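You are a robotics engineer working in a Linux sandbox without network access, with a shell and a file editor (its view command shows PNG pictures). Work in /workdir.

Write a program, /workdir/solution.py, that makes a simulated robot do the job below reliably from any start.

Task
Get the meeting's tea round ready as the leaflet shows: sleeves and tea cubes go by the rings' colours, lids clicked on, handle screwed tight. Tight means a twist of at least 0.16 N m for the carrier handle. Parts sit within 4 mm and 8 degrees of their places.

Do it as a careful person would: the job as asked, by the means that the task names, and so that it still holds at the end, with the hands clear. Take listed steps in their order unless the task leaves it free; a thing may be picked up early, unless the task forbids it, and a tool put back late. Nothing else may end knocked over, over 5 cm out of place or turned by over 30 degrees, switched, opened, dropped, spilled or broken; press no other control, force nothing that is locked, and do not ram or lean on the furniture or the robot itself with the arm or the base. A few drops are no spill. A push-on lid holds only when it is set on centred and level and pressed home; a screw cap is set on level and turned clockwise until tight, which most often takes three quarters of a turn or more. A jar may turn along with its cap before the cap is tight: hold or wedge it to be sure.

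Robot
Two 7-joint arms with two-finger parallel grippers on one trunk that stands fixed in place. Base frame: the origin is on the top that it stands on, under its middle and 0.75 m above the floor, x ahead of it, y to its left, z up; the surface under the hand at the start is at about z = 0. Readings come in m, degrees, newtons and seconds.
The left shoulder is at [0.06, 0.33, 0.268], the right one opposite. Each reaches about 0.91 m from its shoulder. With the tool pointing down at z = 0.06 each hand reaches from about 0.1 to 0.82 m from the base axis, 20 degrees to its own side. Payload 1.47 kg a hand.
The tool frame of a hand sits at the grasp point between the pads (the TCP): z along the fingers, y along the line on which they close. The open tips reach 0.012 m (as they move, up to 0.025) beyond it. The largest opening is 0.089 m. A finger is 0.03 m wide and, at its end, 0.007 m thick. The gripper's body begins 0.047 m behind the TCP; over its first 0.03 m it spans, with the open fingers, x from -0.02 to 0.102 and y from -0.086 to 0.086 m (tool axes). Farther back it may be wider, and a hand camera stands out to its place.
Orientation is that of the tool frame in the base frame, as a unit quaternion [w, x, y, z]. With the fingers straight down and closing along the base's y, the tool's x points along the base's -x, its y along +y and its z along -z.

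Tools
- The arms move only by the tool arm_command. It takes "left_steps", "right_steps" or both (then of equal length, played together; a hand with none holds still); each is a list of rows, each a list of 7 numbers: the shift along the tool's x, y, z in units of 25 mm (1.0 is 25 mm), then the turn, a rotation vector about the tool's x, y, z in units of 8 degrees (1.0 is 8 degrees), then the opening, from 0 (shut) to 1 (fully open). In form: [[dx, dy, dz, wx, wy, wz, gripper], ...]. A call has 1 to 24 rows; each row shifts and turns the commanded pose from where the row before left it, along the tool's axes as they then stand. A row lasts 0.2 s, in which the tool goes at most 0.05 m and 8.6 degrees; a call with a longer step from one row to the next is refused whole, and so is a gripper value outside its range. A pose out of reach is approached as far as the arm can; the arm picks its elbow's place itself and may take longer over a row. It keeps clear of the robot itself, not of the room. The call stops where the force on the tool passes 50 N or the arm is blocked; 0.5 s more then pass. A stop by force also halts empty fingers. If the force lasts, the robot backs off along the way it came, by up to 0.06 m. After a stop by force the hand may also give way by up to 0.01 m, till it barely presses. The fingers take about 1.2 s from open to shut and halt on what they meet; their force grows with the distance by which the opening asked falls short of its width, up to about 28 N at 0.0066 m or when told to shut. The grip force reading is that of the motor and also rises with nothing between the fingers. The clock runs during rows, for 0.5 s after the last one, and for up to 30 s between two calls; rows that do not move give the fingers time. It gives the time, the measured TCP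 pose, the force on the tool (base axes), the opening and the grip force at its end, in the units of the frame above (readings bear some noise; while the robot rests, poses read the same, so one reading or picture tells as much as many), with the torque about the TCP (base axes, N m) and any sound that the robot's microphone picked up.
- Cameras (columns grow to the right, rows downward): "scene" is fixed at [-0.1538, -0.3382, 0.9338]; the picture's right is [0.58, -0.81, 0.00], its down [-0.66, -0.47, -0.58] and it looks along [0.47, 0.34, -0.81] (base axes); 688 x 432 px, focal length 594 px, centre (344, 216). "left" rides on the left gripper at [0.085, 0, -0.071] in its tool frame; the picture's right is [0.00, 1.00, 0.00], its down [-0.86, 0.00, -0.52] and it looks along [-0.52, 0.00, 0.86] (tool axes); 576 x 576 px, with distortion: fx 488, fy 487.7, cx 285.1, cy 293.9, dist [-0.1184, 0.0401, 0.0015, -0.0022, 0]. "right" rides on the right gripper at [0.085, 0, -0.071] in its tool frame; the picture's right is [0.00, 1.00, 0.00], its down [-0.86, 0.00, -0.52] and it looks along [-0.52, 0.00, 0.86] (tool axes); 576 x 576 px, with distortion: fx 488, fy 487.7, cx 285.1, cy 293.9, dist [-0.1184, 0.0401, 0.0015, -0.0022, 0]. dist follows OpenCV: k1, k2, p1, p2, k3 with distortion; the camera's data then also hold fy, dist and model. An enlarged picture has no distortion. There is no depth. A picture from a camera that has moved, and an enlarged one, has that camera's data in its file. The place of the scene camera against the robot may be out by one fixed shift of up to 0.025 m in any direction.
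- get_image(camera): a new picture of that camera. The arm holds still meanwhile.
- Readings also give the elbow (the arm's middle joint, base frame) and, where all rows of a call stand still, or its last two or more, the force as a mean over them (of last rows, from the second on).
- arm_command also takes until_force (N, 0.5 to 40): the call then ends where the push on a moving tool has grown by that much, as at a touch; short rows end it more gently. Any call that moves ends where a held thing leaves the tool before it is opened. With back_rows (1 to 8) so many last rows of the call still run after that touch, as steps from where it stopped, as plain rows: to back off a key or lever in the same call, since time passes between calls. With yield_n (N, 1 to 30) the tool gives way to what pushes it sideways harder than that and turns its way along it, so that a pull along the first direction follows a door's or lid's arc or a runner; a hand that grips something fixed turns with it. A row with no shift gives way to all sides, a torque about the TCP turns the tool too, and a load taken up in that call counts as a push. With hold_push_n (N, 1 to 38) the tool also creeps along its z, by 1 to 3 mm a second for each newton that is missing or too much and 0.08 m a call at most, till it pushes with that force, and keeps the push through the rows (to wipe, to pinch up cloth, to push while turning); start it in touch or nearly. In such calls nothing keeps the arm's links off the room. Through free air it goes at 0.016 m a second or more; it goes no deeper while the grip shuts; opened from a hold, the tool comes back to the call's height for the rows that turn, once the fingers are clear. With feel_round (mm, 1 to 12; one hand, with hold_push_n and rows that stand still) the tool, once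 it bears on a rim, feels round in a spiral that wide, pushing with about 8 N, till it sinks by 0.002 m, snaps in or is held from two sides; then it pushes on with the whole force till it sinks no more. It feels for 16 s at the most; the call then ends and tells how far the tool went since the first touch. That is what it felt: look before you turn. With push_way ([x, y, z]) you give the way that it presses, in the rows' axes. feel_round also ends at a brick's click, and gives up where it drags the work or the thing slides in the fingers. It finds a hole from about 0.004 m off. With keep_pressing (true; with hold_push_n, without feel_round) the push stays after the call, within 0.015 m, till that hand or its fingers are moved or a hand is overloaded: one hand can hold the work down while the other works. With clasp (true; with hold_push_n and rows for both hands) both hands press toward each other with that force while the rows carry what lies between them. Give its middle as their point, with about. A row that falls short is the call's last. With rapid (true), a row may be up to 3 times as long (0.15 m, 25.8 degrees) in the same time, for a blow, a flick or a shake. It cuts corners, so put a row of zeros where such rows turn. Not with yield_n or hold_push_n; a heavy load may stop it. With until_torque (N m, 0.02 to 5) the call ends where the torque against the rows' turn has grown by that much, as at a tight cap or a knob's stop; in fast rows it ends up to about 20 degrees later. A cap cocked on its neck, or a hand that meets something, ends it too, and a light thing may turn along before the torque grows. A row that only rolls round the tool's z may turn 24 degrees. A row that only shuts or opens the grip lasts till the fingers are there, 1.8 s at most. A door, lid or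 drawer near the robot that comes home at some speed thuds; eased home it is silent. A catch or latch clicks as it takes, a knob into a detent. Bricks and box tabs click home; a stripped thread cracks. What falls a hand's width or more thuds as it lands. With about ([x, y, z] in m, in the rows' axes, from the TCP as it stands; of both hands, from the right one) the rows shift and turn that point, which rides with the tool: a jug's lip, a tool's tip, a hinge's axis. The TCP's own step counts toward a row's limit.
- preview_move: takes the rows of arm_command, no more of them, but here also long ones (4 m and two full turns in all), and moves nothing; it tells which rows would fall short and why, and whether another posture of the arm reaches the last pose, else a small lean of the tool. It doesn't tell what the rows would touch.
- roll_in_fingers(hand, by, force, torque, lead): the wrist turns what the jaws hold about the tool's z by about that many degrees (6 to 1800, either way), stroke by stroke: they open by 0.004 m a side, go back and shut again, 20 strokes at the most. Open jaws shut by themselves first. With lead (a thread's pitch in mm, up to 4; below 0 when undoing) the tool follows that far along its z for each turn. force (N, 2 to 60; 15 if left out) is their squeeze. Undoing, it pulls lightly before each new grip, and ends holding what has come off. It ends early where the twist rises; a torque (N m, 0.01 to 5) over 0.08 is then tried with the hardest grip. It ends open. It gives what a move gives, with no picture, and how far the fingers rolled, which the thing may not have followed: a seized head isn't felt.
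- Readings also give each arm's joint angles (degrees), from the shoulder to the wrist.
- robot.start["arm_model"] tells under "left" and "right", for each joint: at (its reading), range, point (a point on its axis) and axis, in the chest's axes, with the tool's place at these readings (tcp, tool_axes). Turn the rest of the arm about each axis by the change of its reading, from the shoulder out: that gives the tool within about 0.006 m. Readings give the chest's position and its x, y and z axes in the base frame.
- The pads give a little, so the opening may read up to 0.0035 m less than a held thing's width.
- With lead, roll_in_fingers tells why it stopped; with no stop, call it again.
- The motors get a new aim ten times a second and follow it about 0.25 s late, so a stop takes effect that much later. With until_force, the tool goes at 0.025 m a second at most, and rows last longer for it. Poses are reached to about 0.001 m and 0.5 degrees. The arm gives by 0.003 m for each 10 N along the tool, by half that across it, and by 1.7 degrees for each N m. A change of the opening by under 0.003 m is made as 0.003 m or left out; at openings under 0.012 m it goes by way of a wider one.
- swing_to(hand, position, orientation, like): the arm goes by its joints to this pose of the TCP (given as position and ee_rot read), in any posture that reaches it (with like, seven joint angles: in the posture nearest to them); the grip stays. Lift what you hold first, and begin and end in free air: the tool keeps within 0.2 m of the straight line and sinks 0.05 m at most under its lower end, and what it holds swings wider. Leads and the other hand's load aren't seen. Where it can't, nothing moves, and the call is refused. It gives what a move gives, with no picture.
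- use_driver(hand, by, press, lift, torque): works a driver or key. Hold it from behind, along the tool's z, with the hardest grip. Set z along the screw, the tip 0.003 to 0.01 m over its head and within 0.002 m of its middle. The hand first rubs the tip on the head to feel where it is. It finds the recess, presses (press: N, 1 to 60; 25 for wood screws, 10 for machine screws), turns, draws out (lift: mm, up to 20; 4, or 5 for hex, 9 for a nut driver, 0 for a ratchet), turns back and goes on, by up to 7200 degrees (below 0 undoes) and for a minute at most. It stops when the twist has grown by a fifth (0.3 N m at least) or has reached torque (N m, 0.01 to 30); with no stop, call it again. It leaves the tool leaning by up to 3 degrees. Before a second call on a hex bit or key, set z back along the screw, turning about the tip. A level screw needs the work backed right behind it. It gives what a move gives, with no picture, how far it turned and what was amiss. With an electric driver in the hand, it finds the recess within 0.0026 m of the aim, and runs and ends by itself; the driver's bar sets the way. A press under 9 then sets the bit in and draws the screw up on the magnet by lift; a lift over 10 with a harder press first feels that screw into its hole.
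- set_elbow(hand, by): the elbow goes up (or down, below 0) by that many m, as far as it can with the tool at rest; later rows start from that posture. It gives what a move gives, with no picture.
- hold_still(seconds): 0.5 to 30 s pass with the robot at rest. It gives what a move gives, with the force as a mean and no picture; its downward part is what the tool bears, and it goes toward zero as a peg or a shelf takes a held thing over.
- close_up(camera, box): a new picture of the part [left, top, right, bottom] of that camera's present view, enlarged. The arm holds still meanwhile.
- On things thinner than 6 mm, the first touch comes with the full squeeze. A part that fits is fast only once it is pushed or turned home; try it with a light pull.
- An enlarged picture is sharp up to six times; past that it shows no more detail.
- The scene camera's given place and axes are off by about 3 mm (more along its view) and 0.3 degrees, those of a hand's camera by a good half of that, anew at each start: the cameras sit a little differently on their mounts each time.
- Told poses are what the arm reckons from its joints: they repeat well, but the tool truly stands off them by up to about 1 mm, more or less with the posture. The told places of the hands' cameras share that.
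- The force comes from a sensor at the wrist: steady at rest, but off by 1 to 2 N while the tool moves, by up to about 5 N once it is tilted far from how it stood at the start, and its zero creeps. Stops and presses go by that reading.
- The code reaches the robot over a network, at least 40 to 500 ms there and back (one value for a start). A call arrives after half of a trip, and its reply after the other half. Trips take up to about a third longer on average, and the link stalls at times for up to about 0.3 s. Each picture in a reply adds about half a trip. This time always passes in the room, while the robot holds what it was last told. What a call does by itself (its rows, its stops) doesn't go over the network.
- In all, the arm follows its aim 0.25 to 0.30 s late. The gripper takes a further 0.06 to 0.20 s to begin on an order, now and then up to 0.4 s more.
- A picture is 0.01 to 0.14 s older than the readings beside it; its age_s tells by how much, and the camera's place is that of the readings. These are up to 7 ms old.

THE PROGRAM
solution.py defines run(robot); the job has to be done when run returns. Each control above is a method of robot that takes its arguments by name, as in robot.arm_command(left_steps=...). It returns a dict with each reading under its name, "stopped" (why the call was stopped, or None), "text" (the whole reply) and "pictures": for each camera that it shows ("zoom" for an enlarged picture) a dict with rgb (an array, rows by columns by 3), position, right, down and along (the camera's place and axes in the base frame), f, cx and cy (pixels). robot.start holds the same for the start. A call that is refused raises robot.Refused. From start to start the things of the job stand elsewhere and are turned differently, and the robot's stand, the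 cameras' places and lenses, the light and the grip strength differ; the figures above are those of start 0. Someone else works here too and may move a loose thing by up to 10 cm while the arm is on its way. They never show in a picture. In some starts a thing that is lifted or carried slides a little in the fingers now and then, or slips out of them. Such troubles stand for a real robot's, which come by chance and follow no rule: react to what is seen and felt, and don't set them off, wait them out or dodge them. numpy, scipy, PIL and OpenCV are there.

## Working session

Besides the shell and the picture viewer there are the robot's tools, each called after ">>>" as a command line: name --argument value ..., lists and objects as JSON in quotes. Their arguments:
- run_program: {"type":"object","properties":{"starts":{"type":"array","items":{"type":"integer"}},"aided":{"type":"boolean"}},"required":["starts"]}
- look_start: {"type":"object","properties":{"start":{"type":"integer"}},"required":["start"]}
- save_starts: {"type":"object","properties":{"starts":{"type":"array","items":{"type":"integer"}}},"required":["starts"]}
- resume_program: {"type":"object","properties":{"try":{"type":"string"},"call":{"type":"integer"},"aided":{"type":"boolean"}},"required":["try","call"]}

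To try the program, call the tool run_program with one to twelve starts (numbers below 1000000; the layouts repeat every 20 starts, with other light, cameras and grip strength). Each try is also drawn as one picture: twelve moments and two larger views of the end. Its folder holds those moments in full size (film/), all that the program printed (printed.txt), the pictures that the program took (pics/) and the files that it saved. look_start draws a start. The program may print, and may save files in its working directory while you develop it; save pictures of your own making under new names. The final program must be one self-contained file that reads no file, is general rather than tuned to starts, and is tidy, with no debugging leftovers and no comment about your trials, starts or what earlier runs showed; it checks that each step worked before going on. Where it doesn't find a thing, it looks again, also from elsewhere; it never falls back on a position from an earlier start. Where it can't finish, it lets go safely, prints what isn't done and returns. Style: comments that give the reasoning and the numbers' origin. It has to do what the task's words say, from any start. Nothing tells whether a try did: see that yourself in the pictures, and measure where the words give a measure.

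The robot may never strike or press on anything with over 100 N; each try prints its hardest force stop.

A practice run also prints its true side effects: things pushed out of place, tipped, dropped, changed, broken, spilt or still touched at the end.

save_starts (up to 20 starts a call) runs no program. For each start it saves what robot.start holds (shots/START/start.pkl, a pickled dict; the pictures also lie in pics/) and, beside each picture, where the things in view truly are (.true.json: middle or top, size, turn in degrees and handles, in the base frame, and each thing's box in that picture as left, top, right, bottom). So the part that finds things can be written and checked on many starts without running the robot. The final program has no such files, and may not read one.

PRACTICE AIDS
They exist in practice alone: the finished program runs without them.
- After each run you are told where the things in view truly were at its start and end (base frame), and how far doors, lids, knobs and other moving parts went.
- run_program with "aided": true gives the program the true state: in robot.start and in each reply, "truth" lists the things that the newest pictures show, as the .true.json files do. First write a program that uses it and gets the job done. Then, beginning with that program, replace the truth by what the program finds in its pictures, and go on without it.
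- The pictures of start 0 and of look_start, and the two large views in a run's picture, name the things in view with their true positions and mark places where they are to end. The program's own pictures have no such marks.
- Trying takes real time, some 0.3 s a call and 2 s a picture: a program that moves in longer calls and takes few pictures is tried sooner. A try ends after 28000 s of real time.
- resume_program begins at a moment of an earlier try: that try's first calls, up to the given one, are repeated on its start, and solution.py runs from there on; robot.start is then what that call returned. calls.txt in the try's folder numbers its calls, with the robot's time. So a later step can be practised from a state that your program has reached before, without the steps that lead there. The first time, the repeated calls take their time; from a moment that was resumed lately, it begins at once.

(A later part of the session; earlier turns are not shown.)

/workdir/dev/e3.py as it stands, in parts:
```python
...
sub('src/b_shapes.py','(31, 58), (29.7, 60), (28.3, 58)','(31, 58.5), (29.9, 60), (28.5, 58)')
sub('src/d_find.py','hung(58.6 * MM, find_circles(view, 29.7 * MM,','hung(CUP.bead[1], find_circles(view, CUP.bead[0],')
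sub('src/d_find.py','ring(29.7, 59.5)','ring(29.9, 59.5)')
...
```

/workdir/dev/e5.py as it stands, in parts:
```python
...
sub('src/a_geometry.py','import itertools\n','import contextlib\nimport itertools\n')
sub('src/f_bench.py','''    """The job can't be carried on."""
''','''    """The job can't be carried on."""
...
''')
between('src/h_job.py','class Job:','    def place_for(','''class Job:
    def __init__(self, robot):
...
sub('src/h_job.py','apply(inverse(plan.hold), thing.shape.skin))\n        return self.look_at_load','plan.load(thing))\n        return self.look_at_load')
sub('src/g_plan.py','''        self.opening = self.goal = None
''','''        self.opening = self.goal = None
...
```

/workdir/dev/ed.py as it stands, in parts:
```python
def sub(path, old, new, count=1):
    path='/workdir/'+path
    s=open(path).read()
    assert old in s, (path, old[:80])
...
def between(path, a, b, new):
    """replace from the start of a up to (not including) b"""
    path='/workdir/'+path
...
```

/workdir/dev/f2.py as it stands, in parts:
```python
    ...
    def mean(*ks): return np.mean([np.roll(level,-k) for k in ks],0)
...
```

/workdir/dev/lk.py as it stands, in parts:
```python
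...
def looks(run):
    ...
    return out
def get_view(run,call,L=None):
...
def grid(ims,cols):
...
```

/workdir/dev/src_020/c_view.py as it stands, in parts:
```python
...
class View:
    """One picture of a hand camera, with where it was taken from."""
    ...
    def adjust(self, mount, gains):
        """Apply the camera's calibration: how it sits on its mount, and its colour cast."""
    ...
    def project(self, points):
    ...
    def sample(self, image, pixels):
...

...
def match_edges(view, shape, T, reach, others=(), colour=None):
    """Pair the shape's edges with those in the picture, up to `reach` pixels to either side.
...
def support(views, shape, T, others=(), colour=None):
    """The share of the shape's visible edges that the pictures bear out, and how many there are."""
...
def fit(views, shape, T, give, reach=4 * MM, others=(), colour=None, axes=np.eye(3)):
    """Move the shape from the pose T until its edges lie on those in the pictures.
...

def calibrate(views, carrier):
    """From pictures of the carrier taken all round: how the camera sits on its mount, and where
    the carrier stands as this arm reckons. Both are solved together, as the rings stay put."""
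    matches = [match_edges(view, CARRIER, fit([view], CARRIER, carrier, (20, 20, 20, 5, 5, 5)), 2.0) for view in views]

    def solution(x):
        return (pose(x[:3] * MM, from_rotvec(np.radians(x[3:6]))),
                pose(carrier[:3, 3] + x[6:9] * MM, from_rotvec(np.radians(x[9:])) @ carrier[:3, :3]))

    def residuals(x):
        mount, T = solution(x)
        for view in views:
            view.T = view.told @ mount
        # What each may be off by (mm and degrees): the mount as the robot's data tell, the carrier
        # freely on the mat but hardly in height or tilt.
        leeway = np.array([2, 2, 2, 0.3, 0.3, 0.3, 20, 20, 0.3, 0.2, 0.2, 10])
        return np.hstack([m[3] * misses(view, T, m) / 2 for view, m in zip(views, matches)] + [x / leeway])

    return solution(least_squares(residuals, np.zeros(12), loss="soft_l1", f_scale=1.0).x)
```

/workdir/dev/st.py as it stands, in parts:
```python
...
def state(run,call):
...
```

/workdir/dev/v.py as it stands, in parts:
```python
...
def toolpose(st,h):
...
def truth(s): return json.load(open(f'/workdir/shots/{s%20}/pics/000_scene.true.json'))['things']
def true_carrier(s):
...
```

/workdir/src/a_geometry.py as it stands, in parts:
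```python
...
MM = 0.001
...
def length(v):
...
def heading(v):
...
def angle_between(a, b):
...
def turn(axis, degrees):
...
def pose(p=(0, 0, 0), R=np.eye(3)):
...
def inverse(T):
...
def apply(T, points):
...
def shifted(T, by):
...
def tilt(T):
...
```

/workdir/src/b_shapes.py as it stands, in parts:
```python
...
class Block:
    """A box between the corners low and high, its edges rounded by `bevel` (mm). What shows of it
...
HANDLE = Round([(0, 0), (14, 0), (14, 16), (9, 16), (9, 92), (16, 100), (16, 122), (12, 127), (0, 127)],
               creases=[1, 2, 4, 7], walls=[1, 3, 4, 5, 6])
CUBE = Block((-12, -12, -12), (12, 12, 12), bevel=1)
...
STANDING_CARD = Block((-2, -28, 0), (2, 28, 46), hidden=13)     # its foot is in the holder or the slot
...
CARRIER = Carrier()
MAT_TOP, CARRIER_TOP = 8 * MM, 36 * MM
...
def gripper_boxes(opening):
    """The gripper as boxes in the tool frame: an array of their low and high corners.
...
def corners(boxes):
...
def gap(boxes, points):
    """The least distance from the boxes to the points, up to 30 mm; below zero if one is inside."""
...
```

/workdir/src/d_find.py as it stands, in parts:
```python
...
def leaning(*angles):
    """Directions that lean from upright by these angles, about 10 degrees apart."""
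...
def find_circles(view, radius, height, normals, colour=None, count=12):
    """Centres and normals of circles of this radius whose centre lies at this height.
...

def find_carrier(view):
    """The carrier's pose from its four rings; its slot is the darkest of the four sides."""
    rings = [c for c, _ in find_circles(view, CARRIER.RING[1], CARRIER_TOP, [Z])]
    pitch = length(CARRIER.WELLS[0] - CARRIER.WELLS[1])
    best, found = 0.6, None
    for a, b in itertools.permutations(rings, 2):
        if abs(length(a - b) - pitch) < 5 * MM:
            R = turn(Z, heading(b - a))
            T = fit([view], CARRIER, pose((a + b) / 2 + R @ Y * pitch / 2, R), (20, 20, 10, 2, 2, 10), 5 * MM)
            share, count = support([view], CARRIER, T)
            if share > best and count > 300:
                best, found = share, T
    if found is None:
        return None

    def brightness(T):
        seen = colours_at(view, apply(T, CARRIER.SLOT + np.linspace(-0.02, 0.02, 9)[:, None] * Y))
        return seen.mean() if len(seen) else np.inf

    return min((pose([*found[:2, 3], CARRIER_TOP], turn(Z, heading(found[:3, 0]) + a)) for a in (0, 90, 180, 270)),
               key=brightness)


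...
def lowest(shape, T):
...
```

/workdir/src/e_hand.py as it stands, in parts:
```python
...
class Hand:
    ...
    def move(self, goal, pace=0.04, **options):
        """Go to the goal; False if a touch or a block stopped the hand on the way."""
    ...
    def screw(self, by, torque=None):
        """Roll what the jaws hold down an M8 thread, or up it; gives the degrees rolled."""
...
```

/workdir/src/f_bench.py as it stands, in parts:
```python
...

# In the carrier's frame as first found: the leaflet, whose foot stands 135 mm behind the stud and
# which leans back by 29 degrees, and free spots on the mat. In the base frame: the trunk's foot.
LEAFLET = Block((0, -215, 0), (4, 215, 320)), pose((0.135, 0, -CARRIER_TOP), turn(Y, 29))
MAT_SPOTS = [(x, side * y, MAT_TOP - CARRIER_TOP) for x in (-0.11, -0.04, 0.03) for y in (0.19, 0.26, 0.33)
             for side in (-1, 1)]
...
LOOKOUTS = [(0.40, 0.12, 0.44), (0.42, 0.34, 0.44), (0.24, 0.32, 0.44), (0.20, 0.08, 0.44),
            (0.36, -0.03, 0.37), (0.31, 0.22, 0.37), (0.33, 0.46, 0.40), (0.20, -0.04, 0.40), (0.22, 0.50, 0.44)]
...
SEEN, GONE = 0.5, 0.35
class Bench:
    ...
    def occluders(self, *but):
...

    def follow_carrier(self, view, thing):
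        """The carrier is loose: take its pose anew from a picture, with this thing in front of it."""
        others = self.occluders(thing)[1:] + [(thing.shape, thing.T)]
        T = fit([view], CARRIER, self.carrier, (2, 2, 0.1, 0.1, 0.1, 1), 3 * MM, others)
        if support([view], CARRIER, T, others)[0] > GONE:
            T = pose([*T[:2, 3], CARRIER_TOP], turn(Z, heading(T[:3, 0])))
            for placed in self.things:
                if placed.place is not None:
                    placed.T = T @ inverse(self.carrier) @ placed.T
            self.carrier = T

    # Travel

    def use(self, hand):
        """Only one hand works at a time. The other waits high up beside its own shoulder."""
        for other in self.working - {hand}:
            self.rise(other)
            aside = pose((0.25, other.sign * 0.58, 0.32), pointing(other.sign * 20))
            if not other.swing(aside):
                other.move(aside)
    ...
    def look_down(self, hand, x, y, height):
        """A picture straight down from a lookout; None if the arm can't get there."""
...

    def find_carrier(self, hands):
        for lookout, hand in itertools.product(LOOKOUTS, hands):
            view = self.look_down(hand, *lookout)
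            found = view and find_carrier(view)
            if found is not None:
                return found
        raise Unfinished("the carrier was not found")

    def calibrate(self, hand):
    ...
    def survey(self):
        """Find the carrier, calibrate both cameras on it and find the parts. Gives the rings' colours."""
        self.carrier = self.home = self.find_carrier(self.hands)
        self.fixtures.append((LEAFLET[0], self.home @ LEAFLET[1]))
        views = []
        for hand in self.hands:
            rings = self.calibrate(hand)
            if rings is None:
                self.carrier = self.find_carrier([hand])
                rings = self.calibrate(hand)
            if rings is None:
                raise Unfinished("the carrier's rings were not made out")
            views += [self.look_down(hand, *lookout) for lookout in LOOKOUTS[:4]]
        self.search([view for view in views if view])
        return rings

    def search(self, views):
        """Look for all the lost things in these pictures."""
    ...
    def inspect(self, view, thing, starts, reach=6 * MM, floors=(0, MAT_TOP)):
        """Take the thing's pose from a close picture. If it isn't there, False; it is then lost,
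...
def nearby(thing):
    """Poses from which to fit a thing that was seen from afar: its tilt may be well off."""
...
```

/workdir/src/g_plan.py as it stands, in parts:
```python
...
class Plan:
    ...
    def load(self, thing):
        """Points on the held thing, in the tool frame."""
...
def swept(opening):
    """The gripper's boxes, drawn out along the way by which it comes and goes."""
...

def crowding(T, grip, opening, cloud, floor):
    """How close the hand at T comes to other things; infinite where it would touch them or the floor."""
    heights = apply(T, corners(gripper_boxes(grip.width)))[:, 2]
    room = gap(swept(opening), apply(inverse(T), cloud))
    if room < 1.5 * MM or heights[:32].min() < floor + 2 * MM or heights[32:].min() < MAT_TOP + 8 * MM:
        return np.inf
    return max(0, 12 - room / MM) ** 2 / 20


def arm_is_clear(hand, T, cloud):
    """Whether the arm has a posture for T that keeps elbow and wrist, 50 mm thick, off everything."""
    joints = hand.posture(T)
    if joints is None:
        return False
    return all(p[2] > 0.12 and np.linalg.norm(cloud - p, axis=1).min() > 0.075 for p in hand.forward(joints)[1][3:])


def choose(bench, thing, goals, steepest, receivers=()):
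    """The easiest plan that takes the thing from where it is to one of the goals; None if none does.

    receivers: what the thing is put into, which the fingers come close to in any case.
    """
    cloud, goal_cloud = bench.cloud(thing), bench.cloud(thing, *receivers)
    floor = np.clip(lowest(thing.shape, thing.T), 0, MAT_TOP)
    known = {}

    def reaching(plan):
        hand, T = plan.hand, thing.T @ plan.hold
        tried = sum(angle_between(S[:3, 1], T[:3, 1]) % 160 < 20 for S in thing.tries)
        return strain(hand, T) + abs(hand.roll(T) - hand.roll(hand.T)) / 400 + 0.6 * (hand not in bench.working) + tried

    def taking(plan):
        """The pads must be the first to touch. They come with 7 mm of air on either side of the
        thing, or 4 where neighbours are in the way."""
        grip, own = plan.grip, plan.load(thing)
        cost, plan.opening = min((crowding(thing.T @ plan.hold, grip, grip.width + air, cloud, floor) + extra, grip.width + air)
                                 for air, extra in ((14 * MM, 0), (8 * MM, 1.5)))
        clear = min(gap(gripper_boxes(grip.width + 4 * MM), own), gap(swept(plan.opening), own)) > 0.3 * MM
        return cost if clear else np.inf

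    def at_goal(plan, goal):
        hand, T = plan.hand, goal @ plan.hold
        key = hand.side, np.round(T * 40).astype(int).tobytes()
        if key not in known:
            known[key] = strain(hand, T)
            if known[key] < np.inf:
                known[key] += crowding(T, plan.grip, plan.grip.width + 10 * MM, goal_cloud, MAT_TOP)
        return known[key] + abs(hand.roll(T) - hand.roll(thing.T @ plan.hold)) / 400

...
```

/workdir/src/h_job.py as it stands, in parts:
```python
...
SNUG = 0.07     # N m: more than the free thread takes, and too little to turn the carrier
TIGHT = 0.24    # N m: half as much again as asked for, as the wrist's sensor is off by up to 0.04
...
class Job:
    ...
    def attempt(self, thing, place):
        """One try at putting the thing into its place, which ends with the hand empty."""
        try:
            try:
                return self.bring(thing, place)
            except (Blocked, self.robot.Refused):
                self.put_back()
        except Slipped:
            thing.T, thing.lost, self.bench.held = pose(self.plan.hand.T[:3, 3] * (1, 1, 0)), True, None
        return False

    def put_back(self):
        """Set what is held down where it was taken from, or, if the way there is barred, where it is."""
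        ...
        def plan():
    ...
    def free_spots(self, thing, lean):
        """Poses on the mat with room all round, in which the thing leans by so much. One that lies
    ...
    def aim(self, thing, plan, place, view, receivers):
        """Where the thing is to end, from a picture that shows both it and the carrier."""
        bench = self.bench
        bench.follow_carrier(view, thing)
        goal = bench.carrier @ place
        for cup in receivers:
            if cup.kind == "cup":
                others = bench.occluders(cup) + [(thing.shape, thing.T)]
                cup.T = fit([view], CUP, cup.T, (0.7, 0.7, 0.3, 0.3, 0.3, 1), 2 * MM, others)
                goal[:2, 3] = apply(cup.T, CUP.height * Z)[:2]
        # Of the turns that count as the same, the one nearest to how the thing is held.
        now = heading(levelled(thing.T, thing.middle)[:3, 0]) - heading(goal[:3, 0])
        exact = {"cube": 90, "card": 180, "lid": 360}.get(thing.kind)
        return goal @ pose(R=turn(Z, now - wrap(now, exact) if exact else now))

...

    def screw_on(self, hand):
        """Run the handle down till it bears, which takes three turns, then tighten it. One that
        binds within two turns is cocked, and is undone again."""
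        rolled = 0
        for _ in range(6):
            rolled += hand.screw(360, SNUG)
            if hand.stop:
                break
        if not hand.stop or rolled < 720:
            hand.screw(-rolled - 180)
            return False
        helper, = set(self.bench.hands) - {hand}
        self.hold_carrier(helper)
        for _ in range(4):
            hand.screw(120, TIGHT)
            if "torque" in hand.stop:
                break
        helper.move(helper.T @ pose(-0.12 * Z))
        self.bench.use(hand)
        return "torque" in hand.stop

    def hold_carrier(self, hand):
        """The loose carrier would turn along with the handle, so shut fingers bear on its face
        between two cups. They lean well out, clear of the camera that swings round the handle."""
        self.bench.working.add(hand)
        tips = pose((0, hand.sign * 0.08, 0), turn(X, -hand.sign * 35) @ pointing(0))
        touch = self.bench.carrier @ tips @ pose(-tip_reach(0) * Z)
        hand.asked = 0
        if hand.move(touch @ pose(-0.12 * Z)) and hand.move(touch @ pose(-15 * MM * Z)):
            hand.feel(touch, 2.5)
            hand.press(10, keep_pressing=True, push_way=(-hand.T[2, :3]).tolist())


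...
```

View /workdir/dev/v.png

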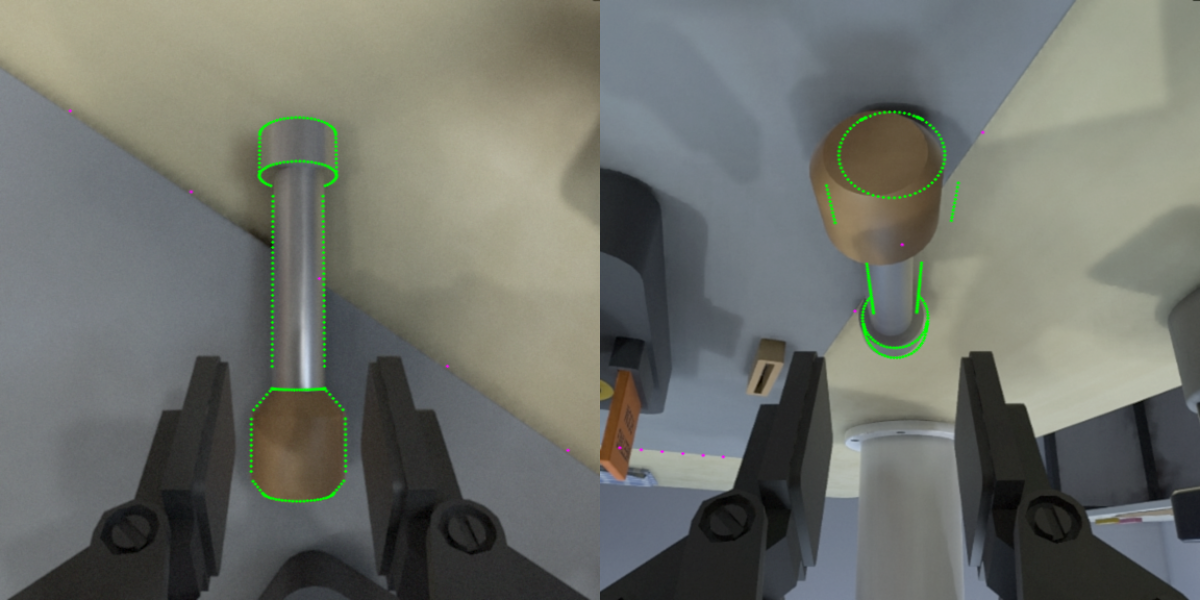

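```bash
cd /workdir && cp -r src dev/src_022 && grep -h "  aim" runs/02[02]*/trace.txt | awk '{print $NF}' | sort -n | uniq -c | head -12; grep -h -B3 -A1 "  aim" runs/022*/trace.txt | grep -A2 "load.*handle" | grep aim; grep -h "roll_in" runs/022_start5[27]/trace.txt | cut -c1-230; cat dev/g7.py; cat dev/names.py | head -30
```

```text
      1 0.28
      2 0.32
      1 0.37
      1 0.76
      1 0.78
      2 0.81
      2 0.83
      2 0.84
      1 0.85
      3 0.86
      4 0.87
      4 0.88
 865   aim [382.9, 50.2] carrier [382.9, 50.2] 0.0 0.89
 983   aim [382.0, 50.1] carrier [382.0, 50.1] 0.0 0.81
 785   aim [382.2, 50.7] carrier [382.2, 50.7] -0.1 0.9
 851   aim [382.1, 99.7] carrier [382.1, 99.7] 0.2 0.84
 818   aim [332.7, 49.5] carrier [332.7, 49.5] -0.0 0.9
 902   aim [381.9, 149.7] carrier [381.9, 149.7] -0.2 0.81
 822    #553 roll_in_fingers by=360 force=25 lead=1.25 torque=0.07 |  fingers rolled=360.0 strokes=3 [381.5, 50.3, 167.1] w 47.5 F [0.1, -0.1, 0.1] M 0.01
 852    #554 roll_in_fingers by=360 force=25 lead=1.25 torque=0.07 |  fingers rolled=360.0 strokes=3 [381.4, 52.4, 166.1] w 47.5 F [0.0, 0.0, 0.4] M 0.01
 890    #555 roll_in_fingers by=360 force=25 lead=1.25 torque=0.07 | the twist at the wrist rose to the torque asked for fingers rolled=311.0 strokes=4 [379.9, 53.1, 164.5] w 47.5 F [0.2, -0.7, 0.5] M 0.01
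 913    #561 roll_in_fingers by=120 force=25 lead=1.25 torque=0.24 | the twist at the wrist rose to the torque asked for fingers rolled=1.0 strokes=2 [380.0, 53.1, 164.8] w 47.5 F [-0.4, -0.7, 0.3] M 0.01
 862    #569 roll_in_fingers by=360 force=25 lead=1.25 torque=0.07 |  fingers rolled=360.0 strokes=4 [332.3, 50.0, 166.2] w 47.6 F [-0.5, 0.0, -0.3] M 0.0
 884    #570 roll_in_fingers by=360 force=25 lead=1.25 torque=0.07 |  fingers rolled=360.0 strokes=3 [332.3, 50.3, 165.6] w 47.6 F [-0.3, 0.2, -0.3] M 0.0
 924    #571 roll_in_fingers by=360 force=25 lead=1.25 torque=0.07 | the twist at the wrist rose to the torque asked for fingers rolled=311.0 strokes=4 [330.8, 51.0, 164.2] w 47.6 F [-0.3, 0.1, -0.3] M 0.0
 948    #577 roll_in_fingers by=120 force=25 lead=1.25 torque=0.24 | the twist at the wrist rose to the torque asked for fingers rolled=1.0 strokes=2 [330.8, 50.9, 164.5] w 47.6 F [-0.5, -0.1, -0.4] M 0.0
exec(open('/workdir/dev/st.py').read())
run='022_start54'; L=looks(run); print(list(L))
V=[get_view(run,c,L)[0] for c in list(L)[:5]]
C=find_carrier(V[0]); print(C[:3,3],heading(C[:3,0]))
for v in V[1:]:
    T=fit([v], CARRIER, C, (20, 20, 20, 5, 5, 5)); T2=fit([v], CARRIER, C, (20, 20, 20, 5, 5, 5),8*MM)
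    print(T[:3,3]*1000,tilt(T),support([v],CARRIER,T),T2[:3,3]*1000,tilt(T2),support([v],CARRIER,T2))
grid([cv2.resize(draw(v,[(CARRIER,C)],2,1.3,crop=(C[:3,3],.11)),(600,600)) for v in V[:3]],3)
# poor man's pyflakes: global names used but never defined, and top-level names never used
import ast,builtins,sys,symtable
src=open('/workdir/solution.py').read(); top=symtable.symtable(src,'s','exec')
defined={s.get_name() for s in top.get_symbols() if s.is_assigned() or s.is_imported() or s.is_namespace()}
used=set()
def walk(t):
    for s in t.get_symbols():
        if s.is_referenced() and (s.is_global() or t is top): used.add(s.get_name())
        if t is not top and t.get_type()=='function' and s.is_local() and not s.is_referenced() and not s.get_name().startswith(('_','.')) and not any(s.get_name() in [x.get_name() for x in c.get_symbols()] for c in t.get_children()): print('unused local',t.get_name(),s.get_name())
    for c in t.get_children(): walk(c)
walk(top)
print('undefined',sorted(n for n in used-defined if not hasattr(builtins,n))); print('unused',sorted(defined-used))
tree=ast.parse(src); attrs={n.attr for n in ast.walk(tree) if isinstance(n,ast.Attribute) and isinstance(n.ctx,ast.Load)}
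print('unused methods',[f.name for c in tree.body if isinstance(c,ast.ClassDef) for f in c.body if isinstance(f,ast.FunctionDef) and f.name not in attrs and not f.name.startswith('__')])
print('long lines',[i+1 for i,l in enumerate(src.split('\n')) if len(l)>120][:30])
```

```bash
cd /workdir && grep -H -B1 -A3 -E "  aim.* 0\.(28|32|37|76|78)$" runs/02[02]*/trace.txt | cut -c6-200
```

```text
020_start26/trace.txt- 946   load#541 handle 0.54 @[331,0,127] t0 w 31.5 moved [-0.2, -0.3, -0.2]
020_start26/trace.txt: 946   aim [331.7, 0.2] carrier [331.7, 0.2] 0.1 0.76
020_start26/trace.txt- 957   enter True 3.7 at [331.1, 0.1] F [0.2, 0.2, 0.3] stop
020_start26/trace.txt- 967    #550  hold_push_n=10 keep_pressing=True |  [331.9, 96.3, 57.8] w 0.0 F [-3.9, 0.8, 9.9] M -0.03
020_start26/trace.txt-1044    #551 roll_in_fingers by=1440 force=25 torque=0.24 lead=1.25 | the twist at the wrist rose to the torque asked for fingers rolled=1061.0 strokes=8 [332.4, 0.4, 166.0]

020_start29/trace.txt- 982   load#572 handle 0.96 @[382,51,126] t1 w 31.7 moved [1.2, 0.6, -0.0]
020_start29/trace.txt: 982   aim [380.9, 50.3] carrier [380.9, 50.3] 0.0 0.28
020_start29/trace.txt- 992   enter True -0.3 at [381.0, 50.3] F [0.3, -0.7, -6.0] stop
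020_start29/trace.txt-1002    #581  hold_push_n=10 keep_pressing=True |  [380.9, 147.3, 58.8] w 0.0 F [-4.5, 1.7, 10.8] M -0.03
020_start29/trace.txt-1014    #582 roll_in_fingers by=1440 force=25 torque=0.24 lead=1.25 | the twist at the wrist rose to the torque asked for fingers rolled=1.0 strokes=2 [382.0, 51.1, 166.0] w

020_start29/trace.txt-1040   load#602 handle 0.47 @[380,51,126] t0 w 31.7 moved [0.5, 0.0, 0.2]
020_start29/trace.txt:1040   aim [381.1, 50.3] carrier [381.1, 50.3] 0.6 0.32
020_start29/trace.txt-1051   enter True 0.1 at [381.7, 50.8] F [0.2, -0.7, -7.2] stop
020_start29/trace.txt-1060    #611  hold_push_n=10 keep_pressing=True |  [381.3, 147.1, 58.3] w 0.0 F [-3.1, -0.1, 10.3] M -0.05
020_start29/trace.txt-1072    #612 roll_in_fingers by=1440 force=25 torque=0.24 lead=1.25 | the twist at the wrist rose to the torque asked for fingers rolled=1.0 strokes=2 [382.2, 51.8, 166.8] w

020_start29/trace.txt-1099   load#632 handle 0.45 @[381,51,125] t1 w 31.7 moved [0.6, -0.1, 0.3]
020_start29/trace.txt:1099   aim [381.8, 48.1] carrier [381.8, 48.1] 0.6 0.37
020_start29/trace.txt-1110   enter True -0.1 at [381.4, 48.8] F [0.2, -0.1, -5.7] stop
020_start29/trace.txt-1118    #641  hold_push_n=10 keep_pressing=True |  [381.3, 151.8, 58.5] w 0.0 F [-4.4, 2.8, 8.8] M 0.0
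020_start29/trace.txt-1130    #642 roll_in_fingers by=1440 force=25 torque=0.24 lead=1.25 | the twist at the wrist rose to the torque asked for fingers rolled=1.0 strokes=2 [384.0, 48.1, 165.6] w

020_start29/trace.txt-1158   load#662 handle 0.43 @[382,48,126] t0 w 31.4 moved [0.0, 0.3, 0.3]
020_start29/trace.txt:1158   aim [382.2, 47.8] carrier [382.2, 47.8] 1.7 0.32
020_start29/trace.txt-1166   enter True 0.4 at [383.5, 46.5] F [0.6, -1.1, -5.9] stop
020_start29/trace.txt-1175    #669  hold_push_n=10 keep_pressing=True |  [380.2, 143.8, 58.5] w 0.0 F [-4.8, 2.1, 11.5] M -0.02
020_start29/trace.txt-1187    #670 roll_in_fingers by=1440 force=25 torque=0.24 lead=1.25 | the twist at the wrist rose to the torque asked for fingers rolled=1.0 strokes=2 [383.4, 48.2, 166.0] w

020_start39/trace.txt- 192   load#115 green sleeve 0.99 @[427,97,60] t0 err[0.0,-0.3,-0.2] tt0 w 5.6 moved [-0.0, 1.0, 0.1]
020_start39/trace.txt: 192   aim [430.0, 97.8] carrier [381.8, 50.0] -0.3 0.78
020_start39/trace.txt- 200   enter True -0.0 at [430.1, 97.2] F [0.2, 0.3, 0.4] stop
020_start39/trace.txt- 204   inspect#124 green sleeve 0.97 @[430,98,44] t0 err[-0.3,-0.3,0.3] tt0 
020_start39/trace.txt- 204   => green sleeve OK 0.09
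```

```bash
cd /workdir/dev && cat > e6.py <<'E'
from ed import *
# --- carrier multi-start
sub('src/c_view.py','''def calibrate(views, carrier):''','''def fit_carrier(view, T, give, others=()):
    """The carrier's score and pose near T. A ring's two edges lie 6 mm apart and may be taken for
    each other, so a poor fit is begun again from a little aside."""
    fits = []
    for aside in itertools.product((0, -5 * MM, 5 * MM), (0, -5 * MM, 5 * MM), (0,)):
        fitted = fit([view], CARRIER, shifted(T, aside), give, 3 * MM, others)
        fits.append((support([view], CARRIER, fitted, others)[0], fitted))
        if fits[-1][0] > 0.75:
            break
    return max(fits, key=lambda f: f[0])


def calibrate(views, carrier):''')
sub('src/c_view.py','''    matches = [match_edges(view, CARRIER, fit([view], CARRIER, carrier, (20, 20, 20, 5, 5, 5)), 2.0) for view in views]''',
'''    matches = [match_edges(view, CARRIER, fit_carrier(view, carrier, (20, 20, 20, 5, 5, 5))[1], 2.0) for view in views]''')
sub('src/d_find.py','''def find_carrier(view):
    """The carrier's pose from its four rings; its slot is the darkest of the four sides."""''','''def find_carrier(view, loads=()):
    """The carrier's pose from its four rings; its slot is the darkest of the four sides. loads:
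    what stands in it, as (shape, pose in its frame)."""''')
sub('src/d_find.py','''            share, count = support([view], CARRIER, T)
            if share > best and count > 300:''','''            share, count = support([view], CARRIER, T, [(shape, T @ place) for shape, place in loads])
            if share > best and count > (150 if loads else 300):''')
between('src/f_bench.py','    def follow_carrier(self','    # Travel','''    def floor(self, points):
        """The height of the mat or the table under each point. The mat is loose, hence the margin."""
        x, y, _ = apply(inverse(self.home), points).T
        return MAT_TOP * ((x > MAT[0] - 4 * MM) & (x < MAT[1] + 4 * MM) & (np.abs(y) < MAT[2] + 4 * MM))

    def move_carrier(self, T):
        for placed in self.things:
            if placed.place is not None:
                placed.T = T @ inverse(self.carrier) @ placed.T
        self.carrier = T

    def follow_carrier(self, view, thing):
        """The carrier is loose: take its pose anew from a picture, with this thing in front of it.
        False if it isn't there."""
        others = self.occluders(thing)[1:] + [(thing.shape, thing.T)]
        score, T = fit_carrier(view, self.carrier, (2, 2, 0.1, 0.1, 0.1, 1), others)
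        if score > SEEN:
            self.move_carrier(pose([*T[:2, 3], CARRIER_TOP], turn(Z, heading(T[:3, 0]))))
        return score > SEEN

''')
sub('src/f_bench.py','''# In the carrier's frame as first found: the leaflet, whose foot stands 135 mm behind the stud and
# which leans back by 29 degrees, and free spots on the mat. In the base frame: the trunk's foot.
LEAFLET = Block((0, -215, 0), (4, 215, 320)), pose((0.135, 0, -CARRIER_TOP), turn(Y, 29))
''','''class Astray(Exception):
    """The carrier is no longer where it was."""


# In the carrier's frame as first found: the leaflet, whose foot stands 135 mm behind the stud and
# which leans back by 29 degrees, the mat's near and far edge and half its width, and spots on the
# mat to set things down on. In the base frame: the trunk's foot.
LEAFLET = Block((0, -215, 0), (4, 215, 320)), pose((0.135, 0, -CARRIER_TOP), turn(Y, 29))
MAT = -0.19, 0.12, 0.40
''')
sub('src/f_bench.py','''    def find_carrier(self, hands):
        for lookout, hand in itertools.product(LOOKOUTS, hands):
            view = self.look_down(hand, *lookout)
            found = view and find_carrier(view)
            if found is not None:
                return found
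        raise''','''    def find_carrier(self, hands):
        loads = [(t.shape, t.place) for t in self.things if t.place is not None]
        for lookout, hand in itertools.product(LOOKOUTS, hands):
            view = self.look_down(hand, *lookout)
            found = view and find_carrier(view, loads)
            if found is not None:
                return self.move_carrier(found)
        raise''')
sub('src/f_bench.py','''        self.carrier = self.home = self.find_carrier(self.hands)
        self.fixtures.append((LEAFLET[0], self.home @ LEAFLET[1]))
        views = []''','''        self.find_carrier(self.hands)
        self.home, views = self.carrier, []''')
sub('src/f_bench.py','''                self.carrier = self.find_carrier([hand])
''','''                self.find_carrier([hand])
''')
sub('src/f_bench.py','''        self.search([view for view in views if view])
        return rings''','''        self.home = self.carrier
        self.fixtures.append((LEAFLET[0], self.home @ LEAFLET[1]))
        self.search([view for view in views if view])
        return rings''')
sub('src/h_job.py','''            except (Blocked, self.robot.Refused):
                self.put_back()
''','''            except (Blocked, self.robot.Refused):
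                self.put_back()
            except Astray:
                self.put_back()
                self.bench.find_carrier(self.bench.hands)
''')
sub('src/h_job.py','''        bench.follow_carrier(view, thing)
        goal = bench.carrier @ place
''','''        if not bench.follow_carrier(view, thing):
            raise Astray
        goal = bench.carrier @ place
''')
# --- floor
between('src/g_plan.py','def crowding(','def arm_is_clear','''def crowding(T, grip, opening, cloud, floor):
    """How close the hand at T comes to other things; infinite where it would touch them or the floor."""
    points = apply(T, corners(gripper_boxes(grip.width)))
    fingers, rest = points[:32], points[32:]
    if (fingers[:, 2] - floor(fingers)).min() < 0.5 * MM or rest[:, 2].min() < MAT_TOP + 8 * MM:
        return np.inf
    room = gap(swept(opening), apply(inverse(T), cloud))
    return max(0, 12 - room / MM) ** 2 / 20 if room > 1.5 * MM else np.inf


''')
sub('src/g_plan.py','''    floor = np.clip(lowest(thing.shape, thing.T), 0, MAT_TOP)
''','')
between('src/g_plan.py','        grip, own = plan.grip, plan.load(thing)','        clear = min(gap','''        grip, own, T = plan.grip, plan.load(thing), thing.T @ plan.hold
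        cost, plan.opening = min((crowding(T, grip, grip.width + air, cloud, bench.floor) + extra, grip.width + air)
                                 for air, extra in ((14 * MM, 0), (8 * MM, 1.5)))
''')
sub('src/g_plan.py','goal_cloud, MAT_TOP)','goal_cloud, bench.floor)')
sub('src/g_plan.py','''        tried = sum(angle_between(S[:3, 1], T[:3, 1]) % 160 < 20 for S in thing.tries)
''','''        # What failed once is put back in the line: the same closing line, and more so the same spot.
        tried = sum((angle_between(S[:3, 1], T[:3, 1]) % 160 < 20) * (1 + (length((S - T)[:3, 3]) < 8 * MM))
                    for S in thing.tries)
''')
# --- screw
between('src/h_job.py','    def screw_on(self','    def hold_carrier','''    def screw_on(self, hand):
        """Run the handle down and tighten it. It bears after nearly three turns, so the carrier is
        held for the last half turn. One that binds within two turns is cocked, and is undone again."""
        rolled = 0
        for _ in range(3):
            rolled += hand.screw(300, SNUG)
            if hand.stop:
                break
        if rolled < 720:
            hand.screw(-rolled - 180)
            return False
        helper, = set(self.bench.hands) - {hand}
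        self.hold_carrier(helper)
        for _ in range(8):
            hand.screw(120, TIGHT)
            if "torque" in hand.stop:
                break
        helper.move(helper.T @ pose(-0.12 * Z))
        self.bench.use(hand)
        return "torque" in hand.stop

''')
E
python3 e6.py && cat > h2.py <<'E'
exec(open('/workdir/dev/st.py').read())
run='022_start54'; L=looks(run)
V=[get_view(run,c,L)[0] for c in list(L)[:5]]
C=find_carrier(V[0]); t=time.time(); m,C2=calibrate(V[1:],C); print(time.time()-t,m[:3,3]*1000,C2[:3,3]*1000,true_carrier(54)[:3,3])
for v in V[1:]: v.adjust(m,np.ones(3)); print(support([v],CARRIER,C2))
for run,c,k in (('022_start51',501,509),('022_start53',539,544)):
    j=state(run,c); b=j.bench; h=[t for t in b.things if t.kind=='handle'][0]
    v,_=get_view(run,k); print(b.inspect(v,h,nearby(h)),tilt(h.T))
    t=time.time(); p=choose(b,h,j.free_spots(h,0),60); T=h.T@p.hold
    P=apply(T,corners(gripper_boxes(p.grip.width)))[:32]
    print(time.time()-t,p.hand.side,p.grip.height,angle_between(T[:3,2],-Z),(P[:,2]-b.floor(P)).min(),P[:,2].min(),apply(inverse(T),apply(h.T,p.grip.height*Z)))
E
python3 h2.py; python3 - <<'E'
import pickle,sys
sys.path.insert(0,'/workdir/dev')
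exec(open('/workdir/dev/lk.py').read())
z=pickle.load(open('/workdir/runs/009_start7/zooms.pkl','rb')); print([(a[0],a[1]) for a in z])
ims=[cv2.resize(gam(np.asarray(a[2]['rgb']),1.3),(500,500)) for a in z if 'card' in a[0] or 'lid' in a[0]][:6]
grid(ims,3)
E
```

```text
0.3626227378845215 [ 2.195  -1.0393  0.0309] [382.7235  49.5453  36.009 ] [0.382 0.05  0.036]
(np.float32(0.9973958), 384)
(np.float32(1.0), 384)
(np.float32(0.9739583), 384)
(np.float32(1.0), 384)
True 84.56485046770354
1.6397747993469238 left 0.066 24.564850467703533 0.0005641275869898293 0.00856412758698983 [-0.      0.      0.0202]
True 84.42157498788275
2.175168991088867 left 0.055 24.421574987882742 0.0015703069204305135 0.009570306920430514 [ 0.     -0.      0.0226]
[('lid', 'left'), ('lid', 'left'), ('lid', 'left'), ('lid', 'left'), ('cup', 'left'), ('cup', 'left'), ('cup', 'left'), ('cup', 'left'), ('sleeve', 'left'), ('sleeve', 'left'), ('sleeve', 'left'), ('slot', 'left'), ('slot', 'left'), ('slot', 'left'), ('slot', 'left'), ('stud', 'left'), ('stud', 'left'), ('stud', 'left'), ('card', 'left'), ('card', 'left'), ('card', 'left'), ('card', 'left'), ('well', 'left'), ('well', 'left'), ('handle', 'right'), ('handle', 'right'), ('handle', 'right'), ('handle', 'right')]
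```

View /workdir/dev/v.png

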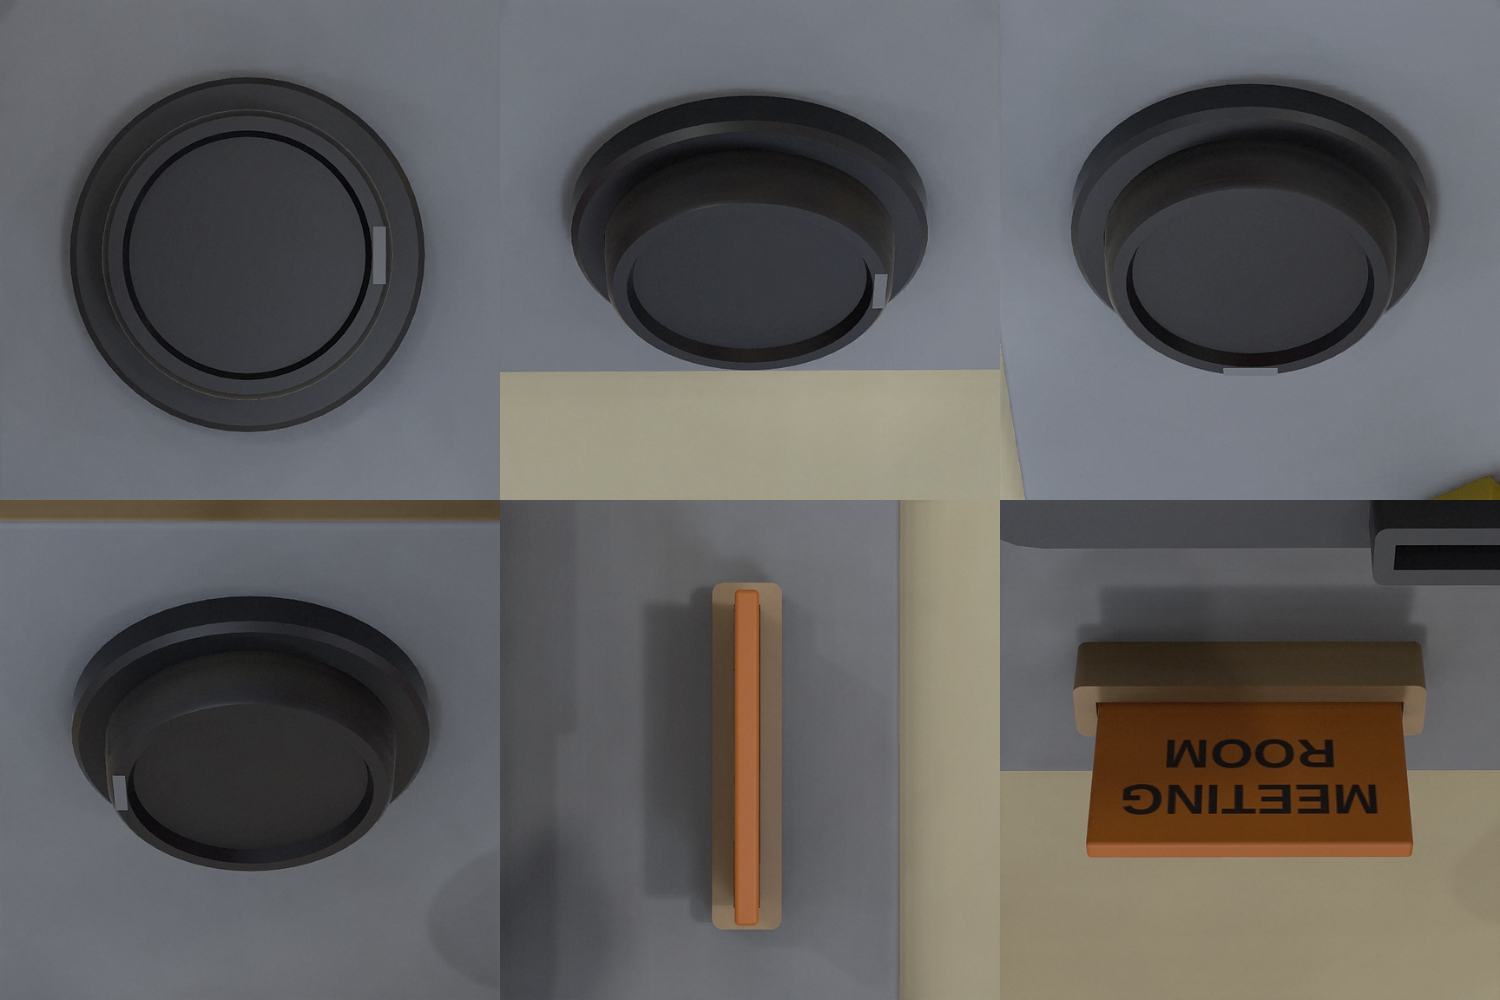

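```bash
cd /workdir/dev && cat > h3.py <<'E'
exec(open('/workdir/dev/st.py').read())
z=pickle.load(open('/workdir/runs/009_start7/zooms.pkl','rb'))
c=[t for t in truth(7) if t['name']=='room card'][0]['centre']
for a in z[19:22]:
    v=View(a[2],toolpose(a[3],a[1]),.0888)
    T=fit([v],STANDING_CARD,pose([c[0],c[1],.008]),(5,5,.1,.1,2,2),4*MM,colour='orange')
    s=np.sign(apply(inverse(T),v.eye)[0])
    prof=[v.sample(v.rgb,v.project(apply(T,np.array([[2*s,y,h] for y in np.arange(-22,22,.5)])*MM)))[:,0].mean() for h in range(10,46,2)]
    print(np.round(prof/np.max(prof),2))
t=time.time()
v=survey(7)['left'][0][0]
for i in range(20): match_edges(v,HANDLE,pose([.3,.2,.02],turn(Y,90)),6)
print((time.time()-t)/20); t=time.time()
for i in range(20): match_edges(v,CUBE,pose([.3,.2,.02]),6,colour='red')
print((time.time()-t)/20); t=time.time()
find_circles(v,.0325,.012,leaning(0,12,25,40,55,70)); print(time.time()-t)
E
python3 h3.py
```

```text
[0.63 0.58 0.74 0.75 0.77 0.78 0.55 0.57 0.6  0.59 0.85 0.88 0.59 0.48 0.63 0.98 1.   1.  ]
[0.94 0.96 0.97 0.97 0.98 0.99 0.99 1.   1.   1.   1.   1.   0.99 0.99 0.99 0.99 0.99 0.98]
[0.74 0.66 0.78 0.82 0.84 0.86 0.75 0.64 0.66 0.57 0.92 0.94 0.57 0.53 0.68 0.86 1.   1.  ]
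0.021730363368988037
0.0025052309036254885
0.5039668083190918
```

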